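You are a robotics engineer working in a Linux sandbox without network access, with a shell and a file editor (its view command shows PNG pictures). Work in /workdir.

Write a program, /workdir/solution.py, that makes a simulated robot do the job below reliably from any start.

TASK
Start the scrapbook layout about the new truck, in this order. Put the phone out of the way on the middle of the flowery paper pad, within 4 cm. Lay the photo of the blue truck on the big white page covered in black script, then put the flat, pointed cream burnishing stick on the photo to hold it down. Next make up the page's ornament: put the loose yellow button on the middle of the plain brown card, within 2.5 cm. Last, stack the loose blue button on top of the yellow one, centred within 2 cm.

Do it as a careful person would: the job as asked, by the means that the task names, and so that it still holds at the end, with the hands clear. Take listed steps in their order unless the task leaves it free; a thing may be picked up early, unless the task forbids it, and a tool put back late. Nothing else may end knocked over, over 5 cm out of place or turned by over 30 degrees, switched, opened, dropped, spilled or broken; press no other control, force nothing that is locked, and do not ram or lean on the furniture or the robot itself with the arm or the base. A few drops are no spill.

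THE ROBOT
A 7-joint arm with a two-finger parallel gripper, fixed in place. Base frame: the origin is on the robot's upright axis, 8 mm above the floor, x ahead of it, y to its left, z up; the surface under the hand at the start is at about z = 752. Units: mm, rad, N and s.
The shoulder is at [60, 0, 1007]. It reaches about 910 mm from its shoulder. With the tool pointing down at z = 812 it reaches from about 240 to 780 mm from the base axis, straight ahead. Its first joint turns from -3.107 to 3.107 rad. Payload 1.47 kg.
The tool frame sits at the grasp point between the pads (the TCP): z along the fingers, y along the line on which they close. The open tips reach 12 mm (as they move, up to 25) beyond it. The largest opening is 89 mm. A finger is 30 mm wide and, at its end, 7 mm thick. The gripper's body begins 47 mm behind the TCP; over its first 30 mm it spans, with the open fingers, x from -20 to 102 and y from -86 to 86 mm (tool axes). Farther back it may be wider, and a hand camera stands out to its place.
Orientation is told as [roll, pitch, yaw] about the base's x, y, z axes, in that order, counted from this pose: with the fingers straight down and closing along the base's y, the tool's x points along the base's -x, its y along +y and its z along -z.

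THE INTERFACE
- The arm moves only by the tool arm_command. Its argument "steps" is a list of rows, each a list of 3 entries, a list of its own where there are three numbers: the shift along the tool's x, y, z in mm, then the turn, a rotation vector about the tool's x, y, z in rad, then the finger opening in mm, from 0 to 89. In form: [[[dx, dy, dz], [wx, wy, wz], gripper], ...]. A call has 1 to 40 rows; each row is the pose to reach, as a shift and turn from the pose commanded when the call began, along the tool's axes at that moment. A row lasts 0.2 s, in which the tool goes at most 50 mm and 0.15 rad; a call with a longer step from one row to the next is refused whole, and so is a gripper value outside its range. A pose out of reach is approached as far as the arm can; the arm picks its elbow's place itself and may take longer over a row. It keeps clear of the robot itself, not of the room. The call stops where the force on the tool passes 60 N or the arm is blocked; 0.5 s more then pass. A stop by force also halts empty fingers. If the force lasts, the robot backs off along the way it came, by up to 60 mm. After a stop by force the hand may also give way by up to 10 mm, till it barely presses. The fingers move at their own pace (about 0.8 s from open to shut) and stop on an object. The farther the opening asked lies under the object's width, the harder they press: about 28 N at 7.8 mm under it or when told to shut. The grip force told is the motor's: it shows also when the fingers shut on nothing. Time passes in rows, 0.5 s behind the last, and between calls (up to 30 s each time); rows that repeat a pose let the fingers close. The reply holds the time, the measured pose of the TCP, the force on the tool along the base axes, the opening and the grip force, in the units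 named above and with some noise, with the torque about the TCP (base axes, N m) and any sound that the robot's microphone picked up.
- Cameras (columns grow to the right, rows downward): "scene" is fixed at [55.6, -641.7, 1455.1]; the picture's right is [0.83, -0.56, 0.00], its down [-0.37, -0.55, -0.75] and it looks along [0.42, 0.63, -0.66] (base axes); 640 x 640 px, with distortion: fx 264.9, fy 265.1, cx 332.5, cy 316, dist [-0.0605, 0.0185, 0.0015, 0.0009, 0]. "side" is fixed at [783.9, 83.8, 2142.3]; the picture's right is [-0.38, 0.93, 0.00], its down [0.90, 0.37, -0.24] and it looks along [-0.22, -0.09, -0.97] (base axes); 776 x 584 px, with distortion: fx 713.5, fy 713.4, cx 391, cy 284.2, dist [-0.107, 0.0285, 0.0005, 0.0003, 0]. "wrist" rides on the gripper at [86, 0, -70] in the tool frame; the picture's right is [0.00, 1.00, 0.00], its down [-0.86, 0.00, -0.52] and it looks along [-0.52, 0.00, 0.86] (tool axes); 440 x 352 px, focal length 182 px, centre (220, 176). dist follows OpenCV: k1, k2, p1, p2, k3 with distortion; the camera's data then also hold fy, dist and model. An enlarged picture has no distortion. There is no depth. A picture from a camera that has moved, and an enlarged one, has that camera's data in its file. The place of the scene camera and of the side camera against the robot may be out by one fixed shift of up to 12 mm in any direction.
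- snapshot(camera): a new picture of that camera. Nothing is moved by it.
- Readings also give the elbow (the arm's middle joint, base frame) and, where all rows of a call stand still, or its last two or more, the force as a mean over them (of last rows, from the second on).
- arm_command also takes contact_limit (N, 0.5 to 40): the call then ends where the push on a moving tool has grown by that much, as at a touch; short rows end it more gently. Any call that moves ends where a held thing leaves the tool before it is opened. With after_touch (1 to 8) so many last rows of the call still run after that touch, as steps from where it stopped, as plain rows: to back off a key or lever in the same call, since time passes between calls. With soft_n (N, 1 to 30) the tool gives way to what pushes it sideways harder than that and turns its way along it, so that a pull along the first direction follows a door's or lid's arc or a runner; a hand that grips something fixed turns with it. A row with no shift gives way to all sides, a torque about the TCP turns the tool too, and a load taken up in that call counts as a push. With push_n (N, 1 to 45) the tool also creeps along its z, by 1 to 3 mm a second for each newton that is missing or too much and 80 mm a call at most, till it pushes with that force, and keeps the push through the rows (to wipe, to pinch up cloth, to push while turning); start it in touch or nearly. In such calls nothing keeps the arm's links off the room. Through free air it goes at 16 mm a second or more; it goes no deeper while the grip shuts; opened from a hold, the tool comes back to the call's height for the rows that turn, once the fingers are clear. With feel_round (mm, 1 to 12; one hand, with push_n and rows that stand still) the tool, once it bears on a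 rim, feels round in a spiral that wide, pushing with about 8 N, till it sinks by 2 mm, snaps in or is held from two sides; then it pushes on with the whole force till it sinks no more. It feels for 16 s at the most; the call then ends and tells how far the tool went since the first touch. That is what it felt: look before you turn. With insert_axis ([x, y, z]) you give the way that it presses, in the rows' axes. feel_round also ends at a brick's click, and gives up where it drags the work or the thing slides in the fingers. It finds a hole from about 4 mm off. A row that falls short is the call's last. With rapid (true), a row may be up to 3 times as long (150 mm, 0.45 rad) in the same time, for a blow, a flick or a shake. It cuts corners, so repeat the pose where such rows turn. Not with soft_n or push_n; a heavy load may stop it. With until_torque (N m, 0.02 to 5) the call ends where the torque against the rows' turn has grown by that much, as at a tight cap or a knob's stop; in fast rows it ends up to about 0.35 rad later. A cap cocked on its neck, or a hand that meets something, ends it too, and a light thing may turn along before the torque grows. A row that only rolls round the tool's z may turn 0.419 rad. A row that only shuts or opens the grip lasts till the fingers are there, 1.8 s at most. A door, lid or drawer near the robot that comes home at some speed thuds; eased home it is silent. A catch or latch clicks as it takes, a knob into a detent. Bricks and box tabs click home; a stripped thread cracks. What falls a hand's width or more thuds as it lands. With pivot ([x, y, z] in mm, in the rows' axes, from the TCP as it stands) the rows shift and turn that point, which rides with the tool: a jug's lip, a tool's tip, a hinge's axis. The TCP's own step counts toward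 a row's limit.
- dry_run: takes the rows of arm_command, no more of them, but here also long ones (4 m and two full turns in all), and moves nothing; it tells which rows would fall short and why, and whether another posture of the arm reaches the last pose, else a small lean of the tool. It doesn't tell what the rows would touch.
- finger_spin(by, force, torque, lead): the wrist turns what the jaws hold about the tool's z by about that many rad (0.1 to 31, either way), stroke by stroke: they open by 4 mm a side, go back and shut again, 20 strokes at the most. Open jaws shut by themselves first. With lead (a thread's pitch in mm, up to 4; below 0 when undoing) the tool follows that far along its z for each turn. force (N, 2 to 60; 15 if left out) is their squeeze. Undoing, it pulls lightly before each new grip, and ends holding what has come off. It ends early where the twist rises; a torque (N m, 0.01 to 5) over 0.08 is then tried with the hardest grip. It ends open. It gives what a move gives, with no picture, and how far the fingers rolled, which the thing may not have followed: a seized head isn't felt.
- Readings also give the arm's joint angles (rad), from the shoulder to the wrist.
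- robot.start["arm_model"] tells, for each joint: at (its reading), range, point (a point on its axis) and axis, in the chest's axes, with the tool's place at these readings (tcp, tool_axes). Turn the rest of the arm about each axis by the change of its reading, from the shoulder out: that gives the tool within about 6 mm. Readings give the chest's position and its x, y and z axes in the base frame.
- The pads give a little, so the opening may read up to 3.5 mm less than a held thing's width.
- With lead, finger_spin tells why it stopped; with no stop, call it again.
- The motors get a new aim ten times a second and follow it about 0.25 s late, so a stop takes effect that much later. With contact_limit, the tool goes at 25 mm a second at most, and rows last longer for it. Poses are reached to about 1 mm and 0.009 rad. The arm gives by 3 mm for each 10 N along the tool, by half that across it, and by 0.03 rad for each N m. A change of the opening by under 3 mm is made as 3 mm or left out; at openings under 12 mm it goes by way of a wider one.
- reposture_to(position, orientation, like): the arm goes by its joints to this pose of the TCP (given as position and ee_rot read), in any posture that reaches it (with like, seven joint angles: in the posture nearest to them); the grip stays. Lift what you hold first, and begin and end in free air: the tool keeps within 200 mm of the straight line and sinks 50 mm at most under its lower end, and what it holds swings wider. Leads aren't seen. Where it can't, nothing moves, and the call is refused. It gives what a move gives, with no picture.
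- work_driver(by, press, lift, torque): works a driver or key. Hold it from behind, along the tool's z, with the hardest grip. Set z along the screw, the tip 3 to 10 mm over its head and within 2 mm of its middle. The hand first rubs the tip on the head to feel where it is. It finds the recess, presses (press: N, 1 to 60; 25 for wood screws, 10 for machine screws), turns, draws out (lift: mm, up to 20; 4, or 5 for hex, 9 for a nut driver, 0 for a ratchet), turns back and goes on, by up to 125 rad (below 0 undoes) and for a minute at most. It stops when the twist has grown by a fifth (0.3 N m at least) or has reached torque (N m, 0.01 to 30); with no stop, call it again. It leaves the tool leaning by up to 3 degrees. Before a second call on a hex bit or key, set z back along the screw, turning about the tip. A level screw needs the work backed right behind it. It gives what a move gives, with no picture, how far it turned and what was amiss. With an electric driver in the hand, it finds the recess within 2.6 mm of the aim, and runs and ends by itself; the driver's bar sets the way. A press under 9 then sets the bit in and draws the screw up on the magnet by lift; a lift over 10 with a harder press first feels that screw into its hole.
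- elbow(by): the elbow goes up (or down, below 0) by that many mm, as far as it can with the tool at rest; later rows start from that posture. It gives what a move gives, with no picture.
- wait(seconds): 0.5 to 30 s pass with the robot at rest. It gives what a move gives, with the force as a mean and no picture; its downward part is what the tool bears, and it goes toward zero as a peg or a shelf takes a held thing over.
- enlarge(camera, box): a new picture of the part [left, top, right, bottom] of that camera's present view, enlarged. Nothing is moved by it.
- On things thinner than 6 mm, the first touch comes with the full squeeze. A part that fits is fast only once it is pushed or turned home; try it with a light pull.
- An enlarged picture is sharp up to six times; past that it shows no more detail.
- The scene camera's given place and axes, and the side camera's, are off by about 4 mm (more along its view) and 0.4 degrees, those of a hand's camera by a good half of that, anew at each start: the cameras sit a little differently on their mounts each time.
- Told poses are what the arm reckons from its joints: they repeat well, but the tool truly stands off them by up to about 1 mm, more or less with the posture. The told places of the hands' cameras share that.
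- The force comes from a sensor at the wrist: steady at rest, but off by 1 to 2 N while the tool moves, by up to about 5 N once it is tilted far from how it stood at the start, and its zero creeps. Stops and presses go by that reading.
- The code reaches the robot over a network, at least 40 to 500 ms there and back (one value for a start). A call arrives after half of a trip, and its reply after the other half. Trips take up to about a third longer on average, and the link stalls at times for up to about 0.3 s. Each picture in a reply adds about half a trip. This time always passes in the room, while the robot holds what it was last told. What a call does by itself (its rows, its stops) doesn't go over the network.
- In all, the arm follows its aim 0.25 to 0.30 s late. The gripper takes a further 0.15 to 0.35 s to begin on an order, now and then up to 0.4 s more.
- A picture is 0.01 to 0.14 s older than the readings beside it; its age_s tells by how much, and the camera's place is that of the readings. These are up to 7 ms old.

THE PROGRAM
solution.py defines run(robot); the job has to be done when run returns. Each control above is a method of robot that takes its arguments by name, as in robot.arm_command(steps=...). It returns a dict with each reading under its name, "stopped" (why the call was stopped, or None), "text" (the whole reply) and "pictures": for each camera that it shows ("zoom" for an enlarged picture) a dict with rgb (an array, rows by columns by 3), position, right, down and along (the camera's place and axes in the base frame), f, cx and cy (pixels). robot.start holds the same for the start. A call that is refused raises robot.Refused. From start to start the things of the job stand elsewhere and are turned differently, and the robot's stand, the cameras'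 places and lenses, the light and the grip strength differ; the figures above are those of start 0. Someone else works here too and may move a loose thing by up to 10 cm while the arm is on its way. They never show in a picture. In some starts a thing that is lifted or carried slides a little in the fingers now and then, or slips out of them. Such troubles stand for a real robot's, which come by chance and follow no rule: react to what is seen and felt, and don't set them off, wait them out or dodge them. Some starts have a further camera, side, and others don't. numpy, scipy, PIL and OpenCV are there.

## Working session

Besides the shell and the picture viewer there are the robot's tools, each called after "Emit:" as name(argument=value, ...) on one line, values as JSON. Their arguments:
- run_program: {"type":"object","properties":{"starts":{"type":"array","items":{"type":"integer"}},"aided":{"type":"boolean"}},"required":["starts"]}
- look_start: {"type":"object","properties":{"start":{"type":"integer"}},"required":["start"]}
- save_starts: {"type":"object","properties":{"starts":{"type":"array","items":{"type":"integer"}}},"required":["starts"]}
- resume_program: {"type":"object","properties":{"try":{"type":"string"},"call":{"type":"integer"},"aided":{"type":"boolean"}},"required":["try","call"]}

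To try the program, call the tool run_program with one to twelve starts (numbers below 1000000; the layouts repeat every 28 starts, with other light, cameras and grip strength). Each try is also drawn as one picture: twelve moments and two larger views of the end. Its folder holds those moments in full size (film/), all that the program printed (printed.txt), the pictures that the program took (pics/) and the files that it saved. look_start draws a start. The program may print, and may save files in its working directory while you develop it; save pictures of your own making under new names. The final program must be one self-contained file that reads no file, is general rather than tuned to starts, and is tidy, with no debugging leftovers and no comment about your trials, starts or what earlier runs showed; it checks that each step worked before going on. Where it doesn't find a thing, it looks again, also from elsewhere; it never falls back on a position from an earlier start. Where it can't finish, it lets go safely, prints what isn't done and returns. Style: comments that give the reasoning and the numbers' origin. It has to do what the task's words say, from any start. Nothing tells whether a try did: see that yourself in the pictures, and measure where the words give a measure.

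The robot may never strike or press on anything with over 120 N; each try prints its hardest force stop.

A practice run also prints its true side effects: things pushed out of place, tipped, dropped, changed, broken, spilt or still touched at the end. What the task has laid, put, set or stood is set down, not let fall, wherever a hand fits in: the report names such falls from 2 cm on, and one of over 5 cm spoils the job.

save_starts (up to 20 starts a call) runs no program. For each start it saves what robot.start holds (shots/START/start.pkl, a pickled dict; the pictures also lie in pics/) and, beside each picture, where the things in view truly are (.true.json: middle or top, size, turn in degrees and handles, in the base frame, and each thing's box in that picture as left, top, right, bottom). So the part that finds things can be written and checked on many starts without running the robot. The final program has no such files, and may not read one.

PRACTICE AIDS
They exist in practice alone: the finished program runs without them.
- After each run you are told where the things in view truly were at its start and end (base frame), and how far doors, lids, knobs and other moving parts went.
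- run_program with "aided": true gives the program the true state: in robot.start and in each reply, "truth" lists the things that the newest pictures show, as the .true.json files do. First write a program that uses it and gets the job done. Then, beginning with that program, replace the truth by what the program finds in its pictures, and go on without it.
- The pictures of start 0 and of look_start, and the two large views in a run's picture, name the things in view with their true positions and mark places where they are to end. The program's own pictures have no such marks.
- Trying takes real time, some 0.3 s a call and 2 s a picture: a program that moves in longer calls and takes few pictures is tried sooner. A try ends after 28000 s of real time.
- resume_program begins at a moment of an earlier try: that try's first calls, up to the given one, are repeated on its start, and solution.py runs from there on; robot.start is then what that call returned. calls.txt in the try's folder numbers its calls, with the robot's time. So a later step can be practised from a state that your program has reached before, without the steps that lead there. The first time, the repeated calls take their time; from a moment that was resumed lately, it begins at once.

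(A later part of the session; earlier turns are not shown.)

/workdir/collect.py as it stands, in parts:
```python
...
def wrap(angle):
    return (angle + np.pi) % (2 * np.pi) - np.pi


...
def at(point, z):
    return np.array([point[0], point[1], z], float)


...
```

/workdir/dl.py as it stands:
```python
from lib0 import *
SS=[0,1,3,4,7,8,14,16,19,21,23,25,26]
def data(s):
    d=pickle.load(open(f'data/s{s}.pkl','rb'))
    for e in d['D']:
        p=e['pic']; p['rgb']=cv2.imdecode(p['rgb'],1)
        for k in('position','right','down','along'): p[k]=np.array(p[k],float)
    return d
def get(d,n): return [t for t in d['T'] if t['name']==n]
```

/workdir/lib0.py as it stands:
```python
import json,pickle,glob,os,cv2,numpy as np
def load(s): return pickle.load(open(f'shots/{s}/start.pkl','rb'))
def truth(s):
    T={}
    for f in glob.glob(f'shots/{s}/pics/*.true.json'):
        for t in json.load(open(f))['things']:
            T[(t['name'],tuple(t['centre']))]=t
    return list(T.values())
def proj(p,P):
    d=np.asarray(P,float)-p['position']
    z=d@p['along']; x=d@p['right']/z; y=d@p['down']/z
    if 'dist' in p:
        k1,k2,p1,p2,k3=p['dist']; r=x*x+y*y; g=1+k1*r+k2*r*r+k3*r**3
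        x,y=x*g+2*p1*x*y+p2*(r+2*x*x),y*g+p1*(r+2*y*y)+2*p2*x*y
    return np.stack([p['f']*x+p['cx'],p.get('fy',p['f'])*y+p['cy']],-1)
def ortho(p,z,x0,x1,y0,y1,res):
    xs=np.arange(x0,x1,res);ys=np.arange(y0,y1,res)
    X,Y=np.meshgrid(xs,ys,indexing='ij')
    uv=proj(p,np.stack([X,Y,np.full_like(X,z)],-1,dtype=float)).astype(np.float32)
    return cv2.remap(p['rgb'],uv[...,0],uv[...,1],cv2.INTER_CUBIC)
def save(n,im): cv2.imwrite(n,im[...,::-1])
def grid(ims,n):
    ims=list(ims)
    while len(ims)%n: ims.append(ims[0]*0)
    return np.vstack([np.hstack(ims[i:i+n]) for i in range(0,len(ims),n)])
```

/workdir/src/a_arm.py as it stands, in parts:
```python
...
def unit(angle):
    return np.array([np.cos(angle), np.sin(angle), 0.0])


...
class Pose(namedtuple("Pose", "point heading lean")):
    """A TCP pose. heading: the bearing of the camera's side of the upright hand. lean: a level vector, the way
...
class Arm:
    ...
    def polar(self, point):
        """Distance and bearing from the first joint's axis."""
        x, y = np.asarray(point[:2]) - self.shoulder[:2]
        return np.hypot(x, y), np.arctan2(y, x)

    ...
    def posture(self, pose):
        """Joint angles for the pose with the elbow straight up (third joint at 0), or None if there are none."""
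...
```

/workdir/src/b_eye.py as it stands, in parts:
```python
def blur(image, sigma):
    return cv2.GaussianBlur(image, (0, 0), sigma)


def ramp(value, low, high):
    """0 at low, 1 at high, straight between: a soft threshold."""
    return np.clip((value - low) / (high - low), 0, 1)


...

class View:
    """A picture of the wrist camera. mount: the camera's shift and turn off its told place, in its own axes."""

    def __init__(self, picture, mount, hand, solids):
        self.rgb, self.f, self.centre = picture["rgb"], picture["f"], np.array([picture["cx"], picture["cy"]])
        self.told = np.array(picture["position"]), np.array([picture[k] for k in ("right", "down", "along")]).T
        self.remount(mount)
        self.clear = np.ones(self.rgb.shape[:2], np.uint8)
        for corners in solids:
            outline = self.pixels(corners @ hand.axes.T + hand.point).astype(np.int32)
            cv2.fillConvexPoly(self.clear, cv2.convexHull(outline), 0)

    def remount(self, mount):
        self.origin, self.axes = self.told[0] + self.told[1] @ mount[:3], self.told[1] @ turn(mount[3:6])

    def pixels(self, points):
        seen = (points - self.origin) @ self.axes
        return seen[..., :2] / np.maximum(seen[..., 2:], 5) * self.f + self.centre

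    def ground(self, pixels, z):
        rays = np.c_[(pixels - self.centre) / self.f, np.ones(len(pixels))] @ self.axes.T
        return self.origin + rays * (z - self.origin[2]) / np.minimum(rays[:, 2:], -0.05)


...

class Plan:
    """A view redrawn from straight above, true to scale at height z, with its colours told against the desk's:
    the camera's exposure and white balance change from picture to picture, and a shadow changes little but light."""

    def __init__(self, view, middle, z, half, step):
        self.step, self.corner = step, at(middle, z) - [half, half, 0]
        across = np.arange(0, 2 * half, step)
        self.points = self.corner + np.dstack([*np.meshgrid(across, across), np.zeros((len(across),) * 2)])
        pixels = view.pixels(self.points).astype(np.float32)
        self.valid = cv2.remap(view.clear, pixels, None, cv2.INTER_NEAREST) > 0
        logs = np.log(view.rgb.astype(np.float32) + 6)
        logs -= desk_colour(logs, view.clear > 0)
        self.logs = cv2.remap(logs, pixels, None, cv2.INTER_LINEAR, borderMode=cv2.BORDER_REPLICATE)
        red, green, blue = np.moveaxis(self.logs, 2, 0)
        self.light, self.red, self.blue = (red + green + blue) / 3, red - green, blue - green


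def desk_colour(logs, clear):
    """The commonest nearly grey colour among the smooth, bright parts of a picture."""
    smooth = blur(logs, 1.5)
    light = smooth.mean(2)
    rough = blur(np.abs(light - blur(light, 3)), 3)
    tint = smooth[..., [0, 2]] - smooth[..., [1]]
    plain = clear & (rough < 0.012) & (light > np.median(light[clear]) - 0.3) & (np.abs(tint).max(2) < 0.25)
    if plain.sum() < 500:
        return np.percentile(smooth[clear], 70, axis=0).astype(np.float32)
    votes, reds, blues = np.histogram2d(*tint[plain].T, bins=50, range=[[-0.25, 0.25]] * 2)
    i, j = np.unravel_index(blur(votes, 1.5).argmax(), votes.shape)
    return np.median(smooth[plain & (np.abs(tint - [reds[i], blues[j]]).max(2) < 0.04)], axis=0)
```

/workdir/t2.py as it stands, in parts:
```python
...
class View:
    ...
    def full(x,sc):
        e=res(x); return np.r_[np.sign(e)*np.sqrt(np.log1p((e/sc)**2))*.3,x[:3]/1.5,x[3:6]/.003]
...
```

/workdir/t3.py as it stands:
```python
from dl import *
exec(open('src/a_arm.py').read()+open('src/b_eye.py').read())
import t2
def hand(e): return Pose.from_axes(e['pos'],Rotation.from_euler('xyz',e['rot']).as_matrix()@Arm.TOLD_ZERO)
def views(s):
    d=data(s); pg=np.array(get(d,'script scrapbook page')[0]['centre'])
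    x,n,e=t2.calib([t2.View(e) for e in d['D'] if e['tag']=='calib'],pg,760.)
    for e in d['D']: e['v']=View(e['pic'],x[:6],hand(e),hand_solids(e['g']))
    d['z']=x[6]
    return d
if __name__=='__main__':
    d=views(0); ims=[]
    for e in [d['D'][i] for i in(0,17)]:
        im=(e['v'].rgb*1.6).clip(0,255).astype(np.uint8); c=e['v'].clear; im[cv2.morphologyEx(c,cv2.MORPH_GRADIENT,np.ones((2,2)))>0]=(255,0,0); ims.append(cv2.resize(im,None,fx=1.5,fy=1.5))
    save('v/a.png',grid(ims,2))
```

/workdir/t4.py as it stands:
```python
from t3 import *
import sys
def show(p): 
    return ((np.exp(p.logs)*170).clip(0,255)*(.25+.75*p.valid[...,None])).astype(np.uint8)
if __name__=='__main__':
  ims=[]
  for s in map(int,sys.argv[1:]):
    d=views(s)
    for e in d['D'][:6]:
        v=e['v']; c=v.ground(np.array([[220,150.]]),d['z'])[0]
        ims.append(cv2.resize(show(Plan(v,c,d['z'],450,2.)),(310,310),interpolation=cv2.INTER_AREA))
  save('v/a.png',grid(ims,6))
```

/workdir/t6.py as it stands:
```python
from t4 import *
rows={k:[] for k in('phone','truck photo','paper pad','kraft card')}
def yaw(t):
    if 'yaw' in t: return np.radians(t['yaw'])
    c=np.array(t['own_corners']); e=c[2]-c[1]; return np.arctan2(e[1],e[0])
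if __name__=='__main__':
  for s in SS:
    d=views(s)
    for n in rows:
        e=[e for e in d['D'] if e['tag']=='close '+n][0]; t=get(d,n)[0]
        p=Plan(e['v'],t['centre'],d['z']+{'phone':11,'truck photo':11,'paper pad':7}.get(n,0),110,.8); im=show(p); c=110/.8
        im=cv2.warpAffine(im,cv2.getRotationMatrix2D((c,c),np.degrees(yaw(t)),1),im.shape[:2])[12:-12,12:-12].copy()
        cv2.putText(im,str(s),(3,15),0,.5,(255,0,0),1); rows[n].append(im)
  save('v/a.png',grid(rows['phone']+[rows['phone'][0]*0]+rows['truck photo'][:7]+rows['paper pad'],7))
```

```bash
cd /workdir && python - <<'EOF'
s=open('src/b_eye.py').read()
s=s[:s.index('\n\nclass Plan:')]
s=s.replace('''        self.remount(mount)
        self.clear''','''        self.remount(mount)
        self.clear''').replace('''            cv2.fillConvexPoly(self.clear, cv2.convexHull(outline), 0)
''','''            cv2.fillConvexPoly(self.clear, cv2.convexHull(outline), 0)
        # Exposure and white balance change from picture to picture, so colours are told as logarithms of their
        # ratio to the desk's. A shadow then changes little but the lightness.
        logs = np.log(self.rgb.astype(np.float32) + 6)
        self.logs = logs - desk_colour(logs, self.clear > 0)
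''')
s=s.replace('''class View:''','''def desk_colour(logs, clear):
    """The commonest nearly grey colour among the smooth, bright parts of a picture."""
    smooth = blur(logs, 2)
    light = smooth.mean(2)
    rough = blur(np.abs(light - blur(light, 4)), 3)
    tint = smooth[..., [0, 2]] - smooth[..., [1]]
    plain = clear & (rough < 0.012) & (light > np.median(light[clear]) - 0.3) & (np.abs(tint).max(2) < 0.25)
    if plain.sum() < 1000:
        return np.percentile(smooth[clear], 70, axis=0).astype(np.float32)
    votes, reds, blues = np.histogram2d(*tint[plain].T, bins=50, range=[[-0.25, 0.25]] * 2)
    i, j = np.unravel_index(blur(votes, 1.5).argmax(), votes.shape)
    return np.median(smooth[plain & (np.abs(tint - [reds[i], blues[j]]).max(2) < 0.05)], axis=0)


class View:''')
s+='''

class Plan:
    """A view redrawn from straight above, true to scale at height z. Places on the desk are complex numbers,
    x + iy in mm, so that turning a shape is a product."""

    def __init__(self, view, middle, z, half, step):
        self.step, self.corner, self.cues = step, middle - half * (1 + 1j), {}
        across = np.arange(0, 2 * half, step)
        self.places = self.corner + across + 1j * across[:, None]
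        pixels = view.pixels(np.dstack([self.places.real, self.places.imag, np.full(self.places.shape, z)]))
        pixels = pixels.astype(np.float32)
        self.valid = cv2.remap(view.clear, pixels, None, cv2.INTER_NEAREST).astype(np.float32)
        logs = cv2.remap(view.logs, pixels, None, cv2.INTER_LINEAR, borderMode=cv2.BORDER_REPLICATE)
        red, green, blue = np.moveaxis(logs, 2, 0)
        self.light, self.red, self.blue = (red + green + blue) / 3, red - green, blue - green

    def detail(self, image, size):
        """The mean contrast of details smaller than about size mm."""
        return blur(np.abs(image - blur(image, size / self.step)), size / self.step)

    def edges(self, power):
        """Edges as two layers, the cosine and sine of twice their normal's angle, so that it doesn't matter which
        side is the lighter and so that texture cancels out. With power 1 all that stand out of the grain count alike."""
        field, energy = 0, 0
        for layer in (self.light, 2 * self.red, 2 * self.blue):
            down, across = np.gradient(blur(layer, 0.9), self.step)
            field, energy = field + np.dstack([across ** 2 - down ** 2, 2 * across * down]), energy + across ** 2 + down ** 2
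        grain = (0.012 / self.step) ** 2
        return blur(field, 0.7) / (blur(energy, 0.7)[..., None] + grain) ** power

    def cue(self, name):
        if name not in self.cues:
            layer = 1 - CUES[name[4:]](self) if name.startswith("not ") else CUES[name](self)
            self.cues[name] = (layer * self.valid.reshape(self.valid.shape + (1,) * (layer.ndim - 2))).astype(np.float32)
        return self.cues[name]

    def sample(self, name, places):
        where = (np.atleast_2d(places) - self.corner) / self.step
        return cv2.remap(self.cue(name), where.real.astype(np.float32), where.imag.astype(np.float32), cv2.INTER_LINEAR)


# How well each spot fits a description, 0 to 1. Against the desk (light, red, blue) the things read about: the phone's
# glass (-3, -, -), sky (-0.2, -0.3, 0.2), trees (-1.3, -0.5, -0.9), card (-0.5, 0.17, -0.35), stick (0, -0.06, -0.06),
# yellow button (-0.6, 0.1, -1.5), blue button (-1, -0.6, 0.7). The ramps leave room for shade and glare.
CUES = {
    "seen": lambda p: p.valid,
    "edges": lambda p: p.edges(1),
    "crisp edges": lambda p: p.edges(0.6),
    "black": lambda p: ramp(p.light, -1.0, -2.0),
    "sky": lambda p: ramp(p.blue, 0.02, 0.12) * ramp(p.red, -0.12, -0.22),
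    "trees": lambda p: ramp(p.red, -0.12, -0.3) * ramp(p.blue, -0.2, -0.45),
    "brown": lambda p: ramp(p.red - p.blue, 0.15, 0.28) * ramp(p.blue, -0.08, -0.18) * ramp(p.red, -0.02, 0.04),
    "cream": lambda p: ramp(p.light, -1.3, -0.7) * ramp(np.hypot(p.red + 0.06, p.blue + 0.06), 0.3, 0.15),
    "smooth": lambda p: ramp(p.detail(p.light, 2), 0.07, 0.03),
    "yellow": lambda p: ramp(p.blue, -0.45, -0.85) * ramp(np.abs(p.red - 0.08), 0.4, 0.25),
    "blue": lambda p: ramp(p.blue, 0.15, 0.35) * ramp(p.blue - p.red, 0.35, 0.7) * ramp(p.light, -2.7, -2.2),
    "flowers": lambda p: ramp(p.detail(p.red, 7) + p.detail(p.blue, 7), 0.04, 0.08) * ramp(p.light, -1.2, -0.7),
    "script": lambda p: (ramp(p.detail(p.light, 5), 0.025, 0.055) * ramp(p.light, -2.0, -1.2)
                         * ramp(p.detail(p.red, 5) + p.detail(p.blue, 5), 0.11, 0.06)),
}


def patch(u0, u1, v0, v1, count=9):
    return (np.linspace(u0, u1, count) + 1j * np.linspace(v0, v1, count)[:, None]).ravel()


def rectangle(length, width):
    return np.array([1, 1, -1, -1]) * length / 2 + np.array([-1j, 1j, 1j, -1j]) * width / 2


def circle(radius, count=24):
    return radius * np.exp(2j * np.pi * np.arange(count) / count)


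def along(corners, count=120):
    """Evenly spaced places round a polygon, and the direction of its side at each."""
    sides = np.roll(corners, -1) - corners
    starts = np.r_[0, np.cumsum(np.abs(sides))]
    run = (np.arange(count) + 0.5) * starts[-1] / count
    side = np.searchsorted(starts, run) - 1
    heading = sides[side] / np.abs(sides[side])
    return corners[side] + heading * (run - starts[side]), heading


def frame(length, width, *margins):
    return np.concatenate([along(rectangle(length + 2 * m, width + 2 * m), 60)[0] for m in margins])


# A kind of thing: its size in mm (the long side is its own x), how often it repeats in a full turn (0: round),
# the outline of its top, and zones that should each show a cue.
Kind = namedtuple("Kind", "name length width height symmetry outline zones")
Found = namedtuple("Found", "kind place angle z score")

PAGE = Kind("page", 305, 305, 0, 4, None, [
    ("script", patch(-130, 130, -130, 130, 15)), ("script", frame(305, 305, -8, -18)), ("not script", frame(305, 305, 12, 20))])
PHONE = Kind("phone", 164, 81, 11, 2, rectangle(157, 74), [  # the outline is that of the glass
    ("black", patch(40, 72, -32, 32)), ("black", patch(-72, -40, -32, 32)), ("not black", frame(164, 81, 6, 12))])
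PAD = Kind("paper pad", 153, 153, 7, 4, rectangle(153, 153), [
    ("flowers", frame(153, 153, -6, -16, -26)), ("not flowers", frame(153, 153, 14, 20))])
PHOTO = Kind("photo", 152, 102, 11, 1, rectangle(152, 102), [
    ("sky", patch(-72, 72, 24, 47)), ("trees", np.r_[patch(24, 70, 0, 13), patch(-70, -34, 0, 13)])])
STICK = Kind("stick", 146, 22, 6, 1, np.array([73, 50 + 11j, -68 + 11j, -73 + 6j, -73 - 6j, -68 - 11j, 50 - 11j]), [
    ("cream", patch(-66, 50, -6, 6)), ("smooth", patch(-62, 46, -2, 2))])
CARD = Kind("card", 102, 76, 0, 2, rectangle(102, 76), [
    ("brown", frame(102, 76, -5, -12, -20)), ("smooth", frame(102, 76, -10, -18)), ("not brown", frame(102, 76, 6, 12))])
YELLOW, BLUE = (Kind(f"{colour} button", 22, 22, 4, 0, circle(10.8), [
    (colour, np.r_[circle(5), circle(8)]), (f"not {colour}", np.r_[circle(15), circle(19)])]) for colour in ("yellow", "blue"))


def rough_fits(plan, kind, count):
    """The best few places and angles, by sliding the kind's zones and outline over the plan at each angle."""
    shrink = max(1, round(kind.width / 20 / plan.step))
    step = shrink * plan.step
    size = len(plan.valid) // shrink
    layers = {name: cv2.resize(plan.cue(name)[:size * shrink, :size * shrink], (size, size), interpolation=cv2.INTER_AREA)
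              for name in ["edges"] + [name for name, _ in kind.zones]}
    reach = int((np.hypot(kind.length, kind.width) / 2 + 30) / step)

    def mean(layer, places, weights=1.0):
        kernel = np.zeros((2 * reach + 1,) * 2, np.float32)
        np.add.at(kernel, (np.rint(places.imag / step).astype(int) + reach, np.rint(places.real / step).astype(int) + reach), weights)
        return cv2.filter2D(layer, -1, kernel / len(places), borderType=cv2.BORDER_CONSTANT)

    angles = np.arange(0, 2 * np.pi / kind.symmetry, 5 * step / kind.length) if kind.symmetry else [0.0]
    best, best_angle = np.zeros((size, size)), np.zeros((size, size))
    for angle in angles:
        spin = np.exp(1j * angle)
        score = np.prod([mean(layers[name], zone * spin) for name, zone in kind.zones], axis=0)
        if kind.outline is not None:
            places, sides = along(kind.outline * spin)
            edge = sum(mean(layers["edges"][..., k], places, -part(sides ** 2)) for k, part in enumerate((np.real, np.imag)))
            score *= np.maximum(edge, 0) + 0.05
        best_angle[score > best] = angle
        best = np.maximum(best, score)
    fits = []
    for _ in range(count):
        row, column = np.unravel_index(best.argmax(), best.shape)
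        fits.append((plan.corner + (column + 1j * row) * step + (step - plan.step) * (0.5 + 0.5j), best_angle[row, column]))
        cv2.circle(best, (int(column), int(row)), int(kind.length / 2 / step), 0, -1)
    return fits, step


def fit_score(plan, kind, places, angles, edges="edges"):
    """How well the kind fits at each place and angle: the product of its zones' and its outline's means over what is
    in sight. Sight of less than two thirds of any of them counts against it."""
    spins = np.exp(1j * angles)[:, None]

    def mean(values, spots):
        return values.mean(1) / np.maximum(plan.sample("seen", spots).mean(1), 0.67)

    score = 1
    for name, zone in kind.zones:
        spots = places[:, None] + zone * spins
        score = score * mean(plan.sample(name, spots), spots)
    if kind.outline is not None:
        outline, sides = along(kind.outline)
        spots = places[:, None] + outline * spins
        field = plan.sample(edges, spots)
        score = score * np.maximum(mean(-((field[..., 0] - 1j * field[..., 1]) * (sides * spins) ** 2).real, spots), 0)
    return score


def refine(plan, kind, place, angle, step):
    """Searches a shrinking grid of shifts and turns round a rough fit."""
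    grid = np.stack(np.meshgrid(*[np.arange(-2, 3)] * 3), -1).reshape(-1, 3)
    for level in range(6):
        size = step / 1.7 ** level
        places = place + size * np.exp(1j * angle) * (grid[:, 0] * np.sqrt(kind.length / kind.width) + 1j * grid[:, 1])
        angles = angle + size * grid[:, 2] * 2 / kind.length * bool(kind.symmetry)
        best = fit_score(plan, kind, places, angles, "edges" if level < 2 else "crisp edges").argmax()
        place, angle = places[best], angles[best]
    return place, angle, float(fit_score(plan, kind, np.array([place]), np.array([angle]))[0])


def detect(view, kind, z, middle, half, step):
    """The best fits of a kind whose top is at height z, within half mm of the middle."""
    plan = Plan(view, middle, z, half, step)
    fits, coarse = rough_fits(plan, kind, 3)
    found = [refine(plan, kind, place, angle, coarse) for place, angle in fits]
    return sorted((Found(kind, place, angle, z, score) for place, angle, score in found), key=lambda f: -f.score)
'''
open('src/b_eye.py','w').write(s)
EOF
cat > t8.py <<'EOF'
from t3 import *
import sys,time,collections
cv2.setNumThreads(1)
K={'page':(PAGE,'script scrapbook page'),'phone':(PHONE,'phone'),'pad':(PAD,'paper pad'),'photo':(PHOTO,'truck photo'),'stick':(STICK,'paper burnisher'),'card':(CARD,'kraft card'),'yellow':(YELLOW,'button'),'blue':(BLUE,'button')}
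def yaw(t):
    if 'yaw' in t: return np.radians(t['yaw'])+(np.pi/2 if t['name']=='phone' else 0)
    c=np.array(t['own_corners']); e=c[2]-c[1]; return np.arctan2(e[1],e[0])
def one(s):
    d=views(s); out={}
    for k in sys.argv[1:]:
        kind,name=K[k]; T=get(d,name); z=d['z']+kind.height; t0=time.time()
        tr=[];fa=[];cl=[]
        for e in d['D']:
            v=e['v']
            if e['tag']=='survey': c=complex(*v.ground(np.array([[220,150.]]),z)[0,:2]); F=detect(v,kind,z,c,420,2.)
            elif e['tag'].endswith(name) or (k=='page' and e['tag']=='calib'): c=complex(*v.ground(np.array([[220,176. if 'hover' not in e['tag'] else 190]]),z)[0,:2]); F=detect(v,kind,z,c,200,1.)
            else: continue
            for f in F:
                t=min(T,key=lambda t:abs(complex(*t['centre'][:2])-f.place)); er=(f.place-complex(*t['centre'][:2]))
                if abs(er)<max(10,kind.width/4):
                    if e['tag']=='survey': tr.append((round(f.score,2),round(abs(er))))
                    elif f.score>.05:
                        er*=np.exp(-1j*yaw(t)); m=max(kind.symmetry,2); cl.append(f"{e['tag'][0]}{f.score:.2f}({er.real:.1f},{er.imag:.1f},{np.degrees(wrap(m*(f.angle-yaw(t)))/m)*(kind.symmetry>0):.0f})")
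                else: fa.append((round(f.score,2),e['tag'][0],int(f.place.real),int(f.place.imag)))
        out[k]=f"{k} {s}: survey {sorted(tr)[::-1][:3]} false {max(fa)} {' '.join(cl)} t{time.time()-t0:.0f}"
    return out
if __name__=='__main__':
    from multiprocessing import Pool
    R=Pool(2).map(one,SS)
    for k in sys.argv[1:]:
        for r in R: print(r[k])
EOF
time python t8.py page phone pad photo stick card yellow blue
```

```text
page 0: survey [(0.9, 2), (0.88, 4), (0.87, 6)] false (0.41, 's', 370, -132) c0.08(40.2,45.2,-23) c0.09(-9.1,-36.0,-4) t1
page 1: survey [(1.0, 3), (0.82, 6), (0.79, 7)] false (0.38, 's', 534, -187) c0.07(-33.8,-21.4,-25) c0.10(49.4,7.6,4) c0.11(25.7,34.3,-16) c0.16(-2.7,-11.6,-4) t0
page 3: survey [(0.86, 3), (0.84, 2), (0.81, 9)] false (0.43, 's', 519, -65) c0.09(-56.6,-19.3,-30) c0.10(51.9,-12.5,-9) c0.14(-23.2,-27.1,-17) t1
page 4: survey [(0.91, 8), (0.84, 2), (0.57, 56)] false (0.41, 's', 330, -246) c0.10(-44.4,-24.5,-41) c0.07(-63.0,38.6,-29) c0.09(42.0,31.1,-40) c0.14(-15.3,-50.1,-34) t0
page 7: survey [(0.89, 4), (0.72, 4), (0.61, 6)] false (0.41, 's', 502, 84) c0.06(-42.5,-37.5,-32) c0.06(56.9,35.3,-42) c0.11(29.2,39.6,-27) c0.10(-9.4,-47.6,-4) t1
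page 8: survey [(0.9, 2), (0.83, 2), (0.82, 6)] false (0.32, 's', 580, -176) c0.09(25.6,65.7,-39) c0.07(-70.2,-2.0,-21) c0.08(66.7,-3.6,-9) c0.13(45.1,41.1,-38) c0.11(-5.6,-14.5,-17) t0
page 14: survey [(0.83, 6), (0.75, 2), (0.71, 4)] false (0.36, 's', 474, -45) c0.06(-39.1,-31.6,-28) c0.06(46.0,-4.7,-36) c0.11(20.9,28.5,-19) c0.11(-11.1,-58.0,-6) t1
page 16: survey [(0.96, 3), (0.84, 3)] false (0.41, 's', 652, 322) c0.07(70.4,7.6,-26) c0.12(36.8,-45.3,-32) c0.09(70.9,26.1,-38) c0.13(-6.2,-12.7,-12) t0
page 19: survey [(0.82, 8), (0.82, 4), (0.77, 1)] false (0.45, 's', 392, -81) c0.09(46.2,-43.3,-1) c0.11(64.0,20.9,-3) c0.10(57.8,42.7,-25) c0.08(44.4,-61.8,-4) c0.11(-9.1,-33.8,-2) t0
page 21: survey [(0.94, 1), (0.85, 2), (0.71, 46)] false (0.52, 's', 442, -158) c0.15(44.3,47.0,-38) c0.05(-30.1,-65.5,-29) c0.16(-28.7,-22.2,-25) t1
page 23: survey [(0.83, 6), (0.81, 2), (0.8, 4)] false (0.4, 's', 440, -255) c0.11(-50.2,-3.5,-42) c0.05(70.5,9.5,-33) c0.12(45.5,29.7,-35) c0.16(-8.9,-15.8,-13) t0
page 25: survey [(0.83, 5), (0.62, 3), (0.37, 68)] false (0.43, 's', 532, -138) c0.12(-45.5,-5.1,-40) c0.11(0.9,65.8,-33) c0.11(36.4,-42.2,-30) c0.08(-70.8,15.1,-12) c0.08(-25.2,36.1,-17) c0.07(-55.4,-47.9,-7) c0.19(-33.5,-23.2,-24) t0
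page 26: survey [(0.85, 2), (0.38, 6)] false (0.4, 's', 554, -359) c0.09(-42.0,-35.5,-33) c0.07(-66.8,27.6,-30) c0.06(37.2,-48.3,-36) c0.10(1.7,54.4,-10) c0.17(4.9,62.0,-10) c0.12(-21.3,-61.6,-14) t1
phone 0: survey [(0.62, 2), (0.61, 2), (0.59, 1)] false (0.45, 's', 435, -592) c0.74(0.0,0.1,-0) h0.74(-4.9,-0.8,-0) t2
phone 1: survey [(0.7, 4), (0.64, 3), (0.42, 5)] false (0.35, 's', 559, -547) c0.84(-2.2,-0.5,1) h0.75(-2.6,-0.6,0) t2
phone 3: survey [(0.66, 2), (0.64, 1)] false (0.4, 's', 472, -619) c0.73(0.3,1.2,-1) h0.67(0.1,1.0,-0) t2
phone 4: survey [(0.6, 1), (0.58, 1)] false (0.28, 's', 172, 127) c0.75(-1.4,-0.3,-0) h0.71(-1.1,-0.2,0) t2
phone 7: survey [(0.62, 3), (0.59, 4), (0.55, 2)] false (0.33, 's', 851, -197) c0.78(-1.7,-1.3,-0) h0.66(0.7,-1.3,1) t2
phone 8: survey [(0.66, 1), (0.63, 3), (0.59, 3)] false (0.47, 's', 505, -641) c0.76(-0.7,1.4,-1) h0.82(-4.0,1.0,-0) t2
phone 14: survey [(0.58, 1), (0.57, 1), (0.02, 3)] false (0.42, 's', 228, -474) c0.71(1.6,1.0,0) h0.70(-4.1,2.2,-0) t2
phone 16: survey [(0.57, 2), (0.57, 1), (0.55, 3)] false (0.38, 's', 928, -47) c0.70(1.3,0.1,-1) h0.76(-3.2,1.0,-1) t2
phone 19: survey [(0.61, 3), (0.54, 5), (0.53, 4)] false (0.39, 's', 524, -523) c0.77(-3.6,0.4,0) h0.75(-2.0,0.5,1) t2
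phone 21: survey [(0.64, 1)] false (0.23, 's', 186, 16) c0.76(-1.0,-0.9,1) h0.73(-0.6,-0.8,0) t2
phone 23: survey [(0.59, 1), (0.54, 2), (0.53, 1)] false (0.31, 's', 171, -28) c0.73(-2.8,1.2,0) h0.73(-2.7,1.6,0) t2
phone 25: survey [(0.58, 3)] false (0.23, 's', 42, 211) c0.69(0.0,0.1,-0) h0.73(-2.2,1.3,-0) t2
phone 26: survey [(0.68, 3)] false (0.3, 's', 259, -110) c0.82(-0.0,-1.1,1) h0.81(-1.2,-0.7,1) t2
pad 0: survey [(0.53, 1), (0.45, 2)] false (0.29, 's', 518, 296) c0.61(0.5,-0.7,-0) t0
pad 1: survey [(0.57, 1), (0.56, 4)] false (0.22, 's', 541, 331) c0.68(0.8,-0.3,0) t0
pad 3: survey [(0.45, 3), (0.42, 7)] false (0.22, 's', 503, 67) c0.46(-1.5,-0.4,-0) t0
pad 4: survey [(0.41, 6), (0.41, 2), (0.28, 2)] false (0.2, 's', 480, 177) c0.58(-0.2,-0.3,0) t0
pad 7: survey [(0.41, 3)] false (0.21, 's', 368, 325) c0.61(0.8,-1.9,1) t0
pad 8: survey [(0.51, 2), (0.43, 4)] false (0.32, 's', 460, 252) c0.54(0.7,-0.4,-0) t0
pad 14: survey [(0.43, 3), (0.42, 3)] false (0.23, 's', 559, 299) c0.51(-0.6,-1.1,-0) t0
pad 16: survey [(0.45, 5)] false (0.2, 's', 353, 382) c0.55(-0.4,-1.2,0) t0
pad 19: survey [(0.37, 8), (0.37, 1)] false (0.27, 's', 478, 359) c0.59(-1.1,1.0,-0) t0
pad 21: survey [(0.6, 2), (0.42, 1)] false (0.2, 's', 527, 173) c0.56(-0.3,-0.7,1) t0
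pad 23: survey [(0.4, 5), (0.36, 3)] false (0.34, 's', 469, 274) c0.63(0.5,0.5,0) t0
pad 25: survey [(0.52, 5), (0.41, 4)] false (0.19, 's', 604, 185) c0.52(-0.5,0.1,-0) t0
pad 26: survey [(0.49, 5), (0.45, 2)] false (0.2, 's', 541, -8) c0.59(0.1,-0.3,1) t0
photo 0: survey [(0.85, 1), (0.84, 1), (0.83, 1)] false (0.07, 'c', 530, 98) c0.87(1.2,0.0,0) t1
photo 1: survey [(0.8, 1), (0.79, 2), (0.76, 4)] false (0.09, 's', 554, 142) c0.66(-0.4,1.1,0) t1
photo 3: survey [(0.88, 2), (0.88, 2), (0.86, 1)] false (0.09, 's', 576, 69) c0.93(-0.0,1.3,-0) t1
photo 4: survey [(0.84, 1), (0.82, 1), (0.76, 2)] false (0.08, 's', 395, 21) c0.91(0.3,0.5,-0) t1
photo 7: survey [(0.84, 1), (0.82, 1), (0.79, 1)] false (0.07, 's', 451, 364) c0.92(-0.7,-0.1,0) t1
photo 8: survey [(0.81, 1), (0.81, 1), (0.8, 3)] false (0.06, 'c', 505, 56) c0.88(-0.8,0.0,0) t1
photo 14: survey [(0.84, 2), (0.84, 2), (0.82, 1)] false (0.08, 's', 571, 103) c0.90(-0.2,1.5,0) t1
photo 16: survey [(0.82, 2), (0.82, 1), (0.78, 1)] false (0.11, 's', 418, 421) c0.91(0.6,-0.1,0) t1
photo 19: survey [(0.83, 2), (0.82, 2), (0.78, 3)] false (0.06, 'c', 515, 178) c0.87(1.0,-0.6,1) t1
photo 21: survey [(0.87, 1), (0.87, 1), (0.84, 1)] false (0.07, 'c', 522, -16) c0.92(-0.2,0.4,0) t1
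photo 23: survey [(0.82, 0), (0.8, 1), (0.73, 1)] false (0.08, 's', 293, 78) c0.91(-0.2,-0.4,0) t1
photo 25: survey [(0.84, 2), (0.81, 1), (0.8, 3)] false (0.07, 's', 591, -12) c0.85(0.9,0.2,-0) t1
photo 26: survey [(0.85, 3), (0.85, 2), (0.82, 2)] false (0.09, 's', 611, -31) c0.92(-1.0,1.1,0) t1
stick 0: survey [(0.92, 2), (0.89, 1), (0.88, 1)] false (0.87, 's', -51, 0) c0.95(-0.1,1.0,0) h0.83(0.2,1.1,0) t21
stick 1: survey [] false (0.78, 's', 800, -192) h0.52(-5.2,-1.1,-1) t21
stick 3: survey [(0.87, 1), (0.86, 3), (0.85, 4)] false (0.9, 'h', 461, 8) c0.92(0.3,1.0,-0) h0.85(-0.1,0.7,-1) t20
stick 4: survey [] false (0.81, 's', 373, 426) c0.64(-6.1,0.3,-2) h0.48(6.2,1.3,2) t21
stick 7: survey [(0.88, 4), (0.88, 2), (0.86, 2)] false (0.85, 's', 105, 606) c0.91(-0.0,0.9,-0) h0.70(-2.6,2.1,-0) t20
stick 8: survey [] false (0.82, 's', 365, 463)  t20
stick 14: survey [(0.63, 6)] false (0.87, 's', -43, -2) c0.69(-7.7,0.3,-1) h0.58(7.7,0.5,0) t21
stick 16: survey [(0.87, 3), (0.86, 3), (0.81, 4)] false (0.89, 's', -30, -74) c0.92(1.8,0.7,1) h0.87(1.6,0.6,0) t20
stick 19: survey [(0.82, 3), (0.81, 4), (0.81, 4)] false (0.84, 's', -29, -1) c0.86(1.6,-1.6,-0) h0.83(2.0,-0.3,-0) t21
stick 21: survey [(0.91, 1), (0.82, 1), (0.77, 3)] false (0.76, 's', 686, -389) c0.89(-0.8,-0.5,-0) h0.67(1.4,-0.2,-1) t20
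stick 23: survey [(0.81, 4), (0.8, 1), (0.77, 1)] false (0.82, 's', -45, 0) c0.89(-1.7,-0.7,-0) h0.86(1.1,-0.2,-0) t20
stick 25: survey [(0.84, 2), (0.83, 3), (0.82, 4)] false (0.83, 's', -19, 23) c0.89(1.5,-0.0,-0) h0.75(3.4,-0.0,-1) t20
stick 26: survey [(0.72, 10)] false (0.85, 's', -24, 21) c0.73(-0.4,-1.0,1) h0.58(-2.0,-1.9,1) t21
card 0: survey [(0.93, 2), (0.93, 2), (0.92, 1)] false (0.3, 's', 548, -513) c0.97(-0.0,-0.4,0) t1
card 1: survey [(0.93, 1), (0.92, 2), (0.92, 2)] false (0.34, 's', 254, 0) c0.96(-0.8,1.2,0) t1
card 3: survey [(0.94, 3), (0.94, 2), (0.9, 2)] false (0.25, 'c', 449, 292) c0.97(-0.9,1.1,-0) t1
card 4: survey [(0.93, 1), (0.93, 1), (0.93, 0)] false (0.37, 's', 328, 207) c0.97(0.2,-0.1,0) t1
card 7: survey [(0.93, 0), (0.92, 1), (0.77, 1)] false (0.43, 's', 122, 891) c0.96(-0.2,-0.4,-0) t1
card 8: survey [(0.94, 3), (0.94, 2), (0.94, 1)] false (0.3, 'c', 149, 289) c0.97(-0.8,-0.3,-1) t1
card 14: survey [(0.94, 2), (0.94, 1), (0.93, 2)] false (0.3, 's', 700, -483) c0.97(-0.7,0.5,-0) t1
card 16: survey [(0.93, 3), (0.92, 3)] false (0.44, 's', 958, 126) c0.97(1.2,0.8,-0) t1
card 19: survey [(0.93, 1), (0.93, 1), (0.92, 4)] false (0.44, 's', 688, 540) c0.97(0.6,-0.3,-0) t1
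card 21: survey [(0.94, 1), (0.93, 1), (0.93, 1)] false (0.37, 's', 502, -646) c0.96(-0.2,0.1,0) t1
card 23: survey [(0.93, 1), (0.93, 0), (0.92, 1)] false (0.36, 's', 693, 413) c0.96(-0.5,-0.1,0) t1
card 25: survey [(0.93, 5), (0.93, 3), (0.93, 3)] false (0.41, 's', 625, -645) c0.97(0.6,-0.0,-1) t1
card 26: survey [(0.94, 3), (0.94, 2), (0.94, 1)] false (0.27, 's', 313, 193) c0.97(-0.2,0.4,0) t1
yellow 0: survey [(0.74, 1), (0.74, 1), (0.44, 1)] false (0.41, 's', 361, -501) c0.97(0.9,-0.5,-0) h0.95(0.9,-0.7,-0) t0
yellow 1: survey [(0.87, 5), (0.87, 5), (0.87, 5)] false (0.37, 's', 712, -606) c0.97(0.4,-0.6,0) h0.96(0.4,-3.1,0) h0.09(1.3,4.3,0) c0.96(0.7,-2.2,0) h0.82(1.1,-5.1,0) t1
yellow 3: survey [(0.81, 2), (0.79, 3), (0.61, 2)] false (0.5, 's', 402, -528) c0.97(-1.0,1.2,-0) h0.96(-0.7,1.5,-0) h0.17(-0.7,-4.9,-0) c0.97(-1.7,0.9,-0) h0.95(-1.7,0.8,-0) t1
yellow 4: survey [(0.74, 3), (0.52, 1)] false (0.51, 's', 318, -610) c0.97(0.5,0.1,-0) c0.23(-5.8,0.3,-0) h0.97(-0.2,1.3,-0) c0.97(-1.1,-0.5,-0) h0.96(-2.8,0.6,-0) t1
yellow 7: survey [(0.75, 4), (0.68, 3), (0.67, 1)] false (0.32, 's', 737, -186) c0.95(-0.2,-0.6,-0) c0.45(3.3,-3.1,-0) h0.95(-2.0,0.7,-0) h0.37(-4.9,-2.9,-0) h0.20(4.5,1.0,-0) c0.96(-2.1,-1.3,-0) h0.11(-5.3,-1.7,-0) t1
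yellow 8: survey [(0.38, 4), (0.36, 1), (0.26, 2)] false (0.44, 's', 416, -558) c0.67(0.4,0.9,0) h0.84(0.4,1.2,0) c0.59(0.1,2.1,0) h0.76(0.2,1.6,0) t0
yellow 14: survey [(0.79, 3)] false (0.41, 's', 470, -505) c0.97(1.1,1.2,-0) h0.96(1.2,1.2,-0) h0.25(7.3,1.2,-0) h0.25(2.1,-4.5,-0) t1
yellow 16: survey [(0.56, 3), (0.5, 2)] false (0.42, 's', 809, -59) c0.97(1.0,0.3,-0) h0.97(1.2,0.5,-0) h0.53(5.4,-1.0,-0) h0.51(-0.9,-3.3,-0) c0.97(1.4,0.2,-0) h0.92(0.7,-0.3,-0) t1
yellow 19: survey [(0.77, 3), (0.74, 5), (0.74, 3)] false (0.5, 's', 438, -444) c0.97(-0.0,1.5,-0) c0.55(2.3,4.8,-0) h0.94(-1.0,1.6,-0) h0.25(4.6,4.0,-0) t1
yellow 21: survey [(0.91, 2), (0.9, 3)] false (0.51, 's', 307, -607) c0.97(-1.2,0.2,0) h0.95(-1.1,-0.6,0) c0.97(-1.0,-1.6,0) h0.95(-1.6,-2.3,0) t1
yellow 23: survey [(0.65, 4)] false (0.47, 's', 360, -531) c0.97(-1.0,-0.2,-0) h0.97(-0.0,-1.0,-0) t1
yellow 25: survey [(0.73, 1)] false (0.41, 's', 405, -609) c0.97(-0.2,-0.7,-0) h0.96(-0.1,0.2,-0) c0.96(-0.9,-1.1,-0) h0.88(-1.9,-1.3,-0) t1
yellow 26: survey [(0.86, 6), (0.78, 4), (0.67, 9)] false (0.7, 's', 626, -87) c0.97(-0.3,0.7,0) c0.24(-2.1,-4.8,0) c0.21(-5.8,3.2,0) h0.96(0.3,2.1,0) h0.29(2.1,7.8,0) h0.12(-5.7,4.1,0) c0.91(-0.1,2.3,0) h0.89(0.1,6.6,0) t1
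blue 0: survey [(0.92, 1), (0.88, 2), (0.86, 1)] false (0.45, 'c', 492, 82) c0.97(0.4,0.3,-0) h0.95(0.8,0.3,-0) t1
blue 1: survey [(0.92, 4), (0.91, 6), (0.88, 3)] false (0.45, 's', 540, 124) c0.97(-0.1,1.6,-0) h0.97(0.3,1.0,-0) c0.97(1.1,1.1,-0) h0.95(2.2,0.1,-0) t1
blue 3: survey [(0.9, 2), (0.86, 2), (0.84, 4)] false (0.42, 's', 559, 63) c0.97(-1.4,1.6,-0) h0.96(-1.5,1.6,-0) c0.97(-1.9,1.1,-0) h0.96(-1.8,1.2,-0) t1
blue 4: survey [(0.72, 2), (0.45, 2)] false (0.45, 's', 453, -27) c0.97(-2.3,-0.3,0) c0.22(-3.2,-6.7,0) h0.96(-2.8,-1.6,0) c0.97(-0.5,-0.4,0) c0.22(-1.2,-6.2,0) h0.97(-0.1,-1.6,0) t1
blue 7: survey [(0.87, 4), (0.76, 3), (0.43, 2)] false (0.43, 's', 435, 329) c0.97(1.9,0.0,0) h0.97(1.7,1.8,0) c0.97(-0.2,0.1,0) h0.94(-1.5,1.3,0) t1
blue 8: survey [(0.65, 3), (0.47, 2), (0.45, 2)] false (0.45, 'c', 469, 37) c0.43(-0.0,-0.7,0) h0.40(-0.5,-1.0,0) c0.51(0.1,-1.5,0) h0.49(-0.6,-1.2,0) t0
blue 14: survey [(0.87, 2)] false (0.46, 's', 553, 97) c0.97(1.1,0.3,-0) c0.57(-2.1,2.7,-0) c0.46(1.3,5.2,-0) h0.97(1.3,-0.3,-0) h0.22(3.9,-6.6,-0) t1
blue 16: survey [(0.71, 2)] false (0.44, 's', 414, 404) c0.96(1.2,-0.0,-0) c0.54(-3.0,-0.1,-0) c0.43(2.0,-4.5,-0) h0.43(1.9,0.2,-0) c0.97(1.6,0.2,-0) h0.95(0.9,-0.0,-0) t0
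blue 19: survey [(0.74, 4), (0.7, 3), (0.69, 3)] false (0.42, 's', 480, 157) c0.97(-1.9,-0.7,0) h0.96(-1.1,-2.1,0) t1
blue 21: survey [(0.86, 0), (0.82, 0), (0.78, 2)] false (0.41, 's', 483, -27) c0.97(-1.3,-0.8,-0) c0.23(1.1,-6.3,-0) h0.94(-0.4,-1.2,-0) h0.60(3.4,2.6,-0) h0.21(-5.3,-5.4,-0) c0.97(0.1,-0.4,-0) c0.16(6.1,2.8,-0) h0.95(0.9,-0.8,-0) h0.33(3.2,3.7,-0) t1
blue 23: survey [(0.75, 3), (0.73, 1), (0.72, 2)] false (0.47, 's', 453, 69) c0.97(0.0,0.5,0) h0.96(0.6,1.3,0) t1
blue 25: survey [(0.68, 3), (0.45, 1)] false (0.42, 's', 574, -32) c0.97(-1.4,0.6,-0) c0.54(-5.4,1.6,-0) c0.44(-3.2,5.2,-0) h0.54(-2.2,-1.2,-0) c0.97(-0.5,0.8,-0) c0.55(0.7,4.9,-0) c0.15(-6.9,-1.5,-0) h0.95(-0.1,0.5,-0) t1
blue 26: survey [(0.79, 4), (0.74, 4)] false (0.42, 's', 592, -46) c0.96(-0.4,2.5,-0) c0.97(0.8,0.3,-0) h0.96(1.2,-1.5,-0) t1
real	3m11.538s
user	5m47.770s
sys	0m5.487s
```

```bash
cd /workdir && cat > t9.py <<'EOF'
from t6 import *
# mean phone profile, aligned by truth
A=[]
for s in SS:
    d=views(s); e=[e for e in d['D'] if e['tag']=='close phone'][0]; t=get(d,'phone')[0]
    f=detect(e['v'],PHONE,d['z']+11,complex(*t['centre'][:2]),120,.7)[0]
    p=Plan(e['v'],f.place,d['z']+11,120,.5); CUES['l']=lambda p:p.light
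    a=f.angle if np.cos(f.angle-yaw(t)-np.pi/2)>0 else f.angle+np.pi
    u=np.arange(-90,90,.25)
    pl=np.exp(p.sample('l',f.place+(u[None]+1j*np.linspace(-22,22,30)[:,None])*np.exp(1j*a))); pl=np.log(np.percentile(pl,20,axis=0))
    pw=p.sample('l',f.place+(np.r_[np.linspace(42,55,9),np.linspace(-55,-42,9)][:,None]+1j*u[None])*np.exp(1j*a)).mean(0)
    c=lambda x:u[1:][np.diff((x>-2.2).astype(int))!=0]
    off=((f.place-complex(*t['centre'][:2]))*np.exp(-1j*a)).real
    print(s,c(pl)[[0,1,-2,-1]]+round(off*4)/4,c(pw)[:4])
EOF
python t9.py
cat > t10.py <<'EOF'
from lib0 import *
exec(open('src/a_arm.py').read())
class R: start=load(0)
a=Arm(R)
for z in (777,817,900,950):
  for l in (0,.05,.1,.2,.3):
    o=[]
    for r in range(700,900,5):
        j=a.posture(Pose(at(a.shoulder+r*unit(0),z),0,l*unit(0)))
        if j is None: break
        o.append((r,round(j[3],2)))
    print(z,l,[x for x in o if x[1]>=.65][-1:],o[-1:])
L=[]
for s in range(28):
    for t in truth(s):
        if t['name'] in('button','phone','paper pad') : L.append((t['name'],round(a.polar(t['centre'])[0]),s))
for n in('button','phone','paper pad'): print(n,sorted([x[1:] for x in L if x[0]==n])[::-1][:12])
EOF
python t10.py
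```

```text
0 [-78.25 -41.75  30.75  77.75] [-35.5   35.75]
1 [-77.5  -41.75  29.5   75.25] [-34.25  35.75]
3 [-78.75 -41.25  30.5   78.5 ] [-36.    36.25]
4 [-76.75 -41.5   31.25  77.25] [-35.75  34.75]
7 [-76.75 -41.25  30.25  76.25] [-36.75  33.  ]
8 [-79.25 -42.25  29.75  77.5 ] [-36.25  36.  ]
14 [-75.5  -43.25  35.    78.75] [-35.5  35. ]
16 [-76.   -41.75  32.75  78.5 ] [-35.25  35.  ]
19 [-79.   -43.75  29.75  75.  ] [-35.    34.75]
21 [-78.   -41.    31.    77.75] [-36.  36.]
23 [-77.25 -42.75  30.5   76.  ] [-36.    33.75]
25 [-78.   -42.25  32.    78.  ] [-35.5   35.75]
26 [-75.75 -39.5   31.25  77.5 ] [-37.25  33.25]
777 0 [(715, np.float64(0.75))] [(720, np.float64(0.64))]
777 0.05 [(730, np.float64(0.69))] [(735, np.float64(0.56))]
777 0.1 [(740, np.float64(0.73))] [(745, np.float64(0.63))]
777 0.2 [(765, np.float64(0.7))] [(770, np.float64(0.57))]
777 0.3 [(785, np.float64(0.74))] [(790, np.float64(0.63))]
817 0 [(715, np.float64(0.7))] [(720, np.float64(0.57))]
817 0.05 [(730, np.float64(0.65))] [(735, np.float64(0.44))]
817 0.1 [(740, np.float64(0.7))] [(745, np.float64(0.57))]
817 0.2 [(765, np.float64(0.68))] [(770, np.float64(0.53))]
817 0.3 [(785, np.float64(0.73))] [(790, np.float64(0.63))]
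900 0 [(700, np.float64(0.74))] [(705, np.float64(0.64))]
900 0.05 [(715, np.float64(0.71))] [(720, np.float64(0.58))]
900 0.1 [(730, np.float64(0.67))] [(735, np.float64(0.5))]
900 0.2 [(755, np.float64(0.68))] [(760, np.float64(0.53))]
900 0.3 [(780, np.float64(0.66))] [(785, np.float64(0.5))]
950 0 [] []
950 0.05 [(705, np.float64(0.65))] [(710, np.float64(0.44))]
950 0.1 [(715, np.float64(0.72))] [(720, np.float64(0.6))]
950 0.2 [(740, np.float64(0.74))] [(750, np.float64(0.43))]
950 0.3 [(770, np.float64(0.66))] [(775, np.float64(0.48))]
button [(744, 14), (741, 4), (736, 23), (731, 15), (729, 10), (727, 9), (727, 9), (725, 16), (715, 4), (712, 25), (703, 11), (699, 26)]
phone [(738, 26), (696, 25), (693, 9), (645, 17), (615, 18), (603, 5), (598, 11), (597, 22), (572, 3), (571, 7), (558, 21), (555, 13)]
paper pad [(816, 7), (809, 16), (806, 11), (792, 25), (782, 9), (780, 26), (770, 18), (765, 6), (754, 5), (753, 2), (748, 3), (745, 19)]
```

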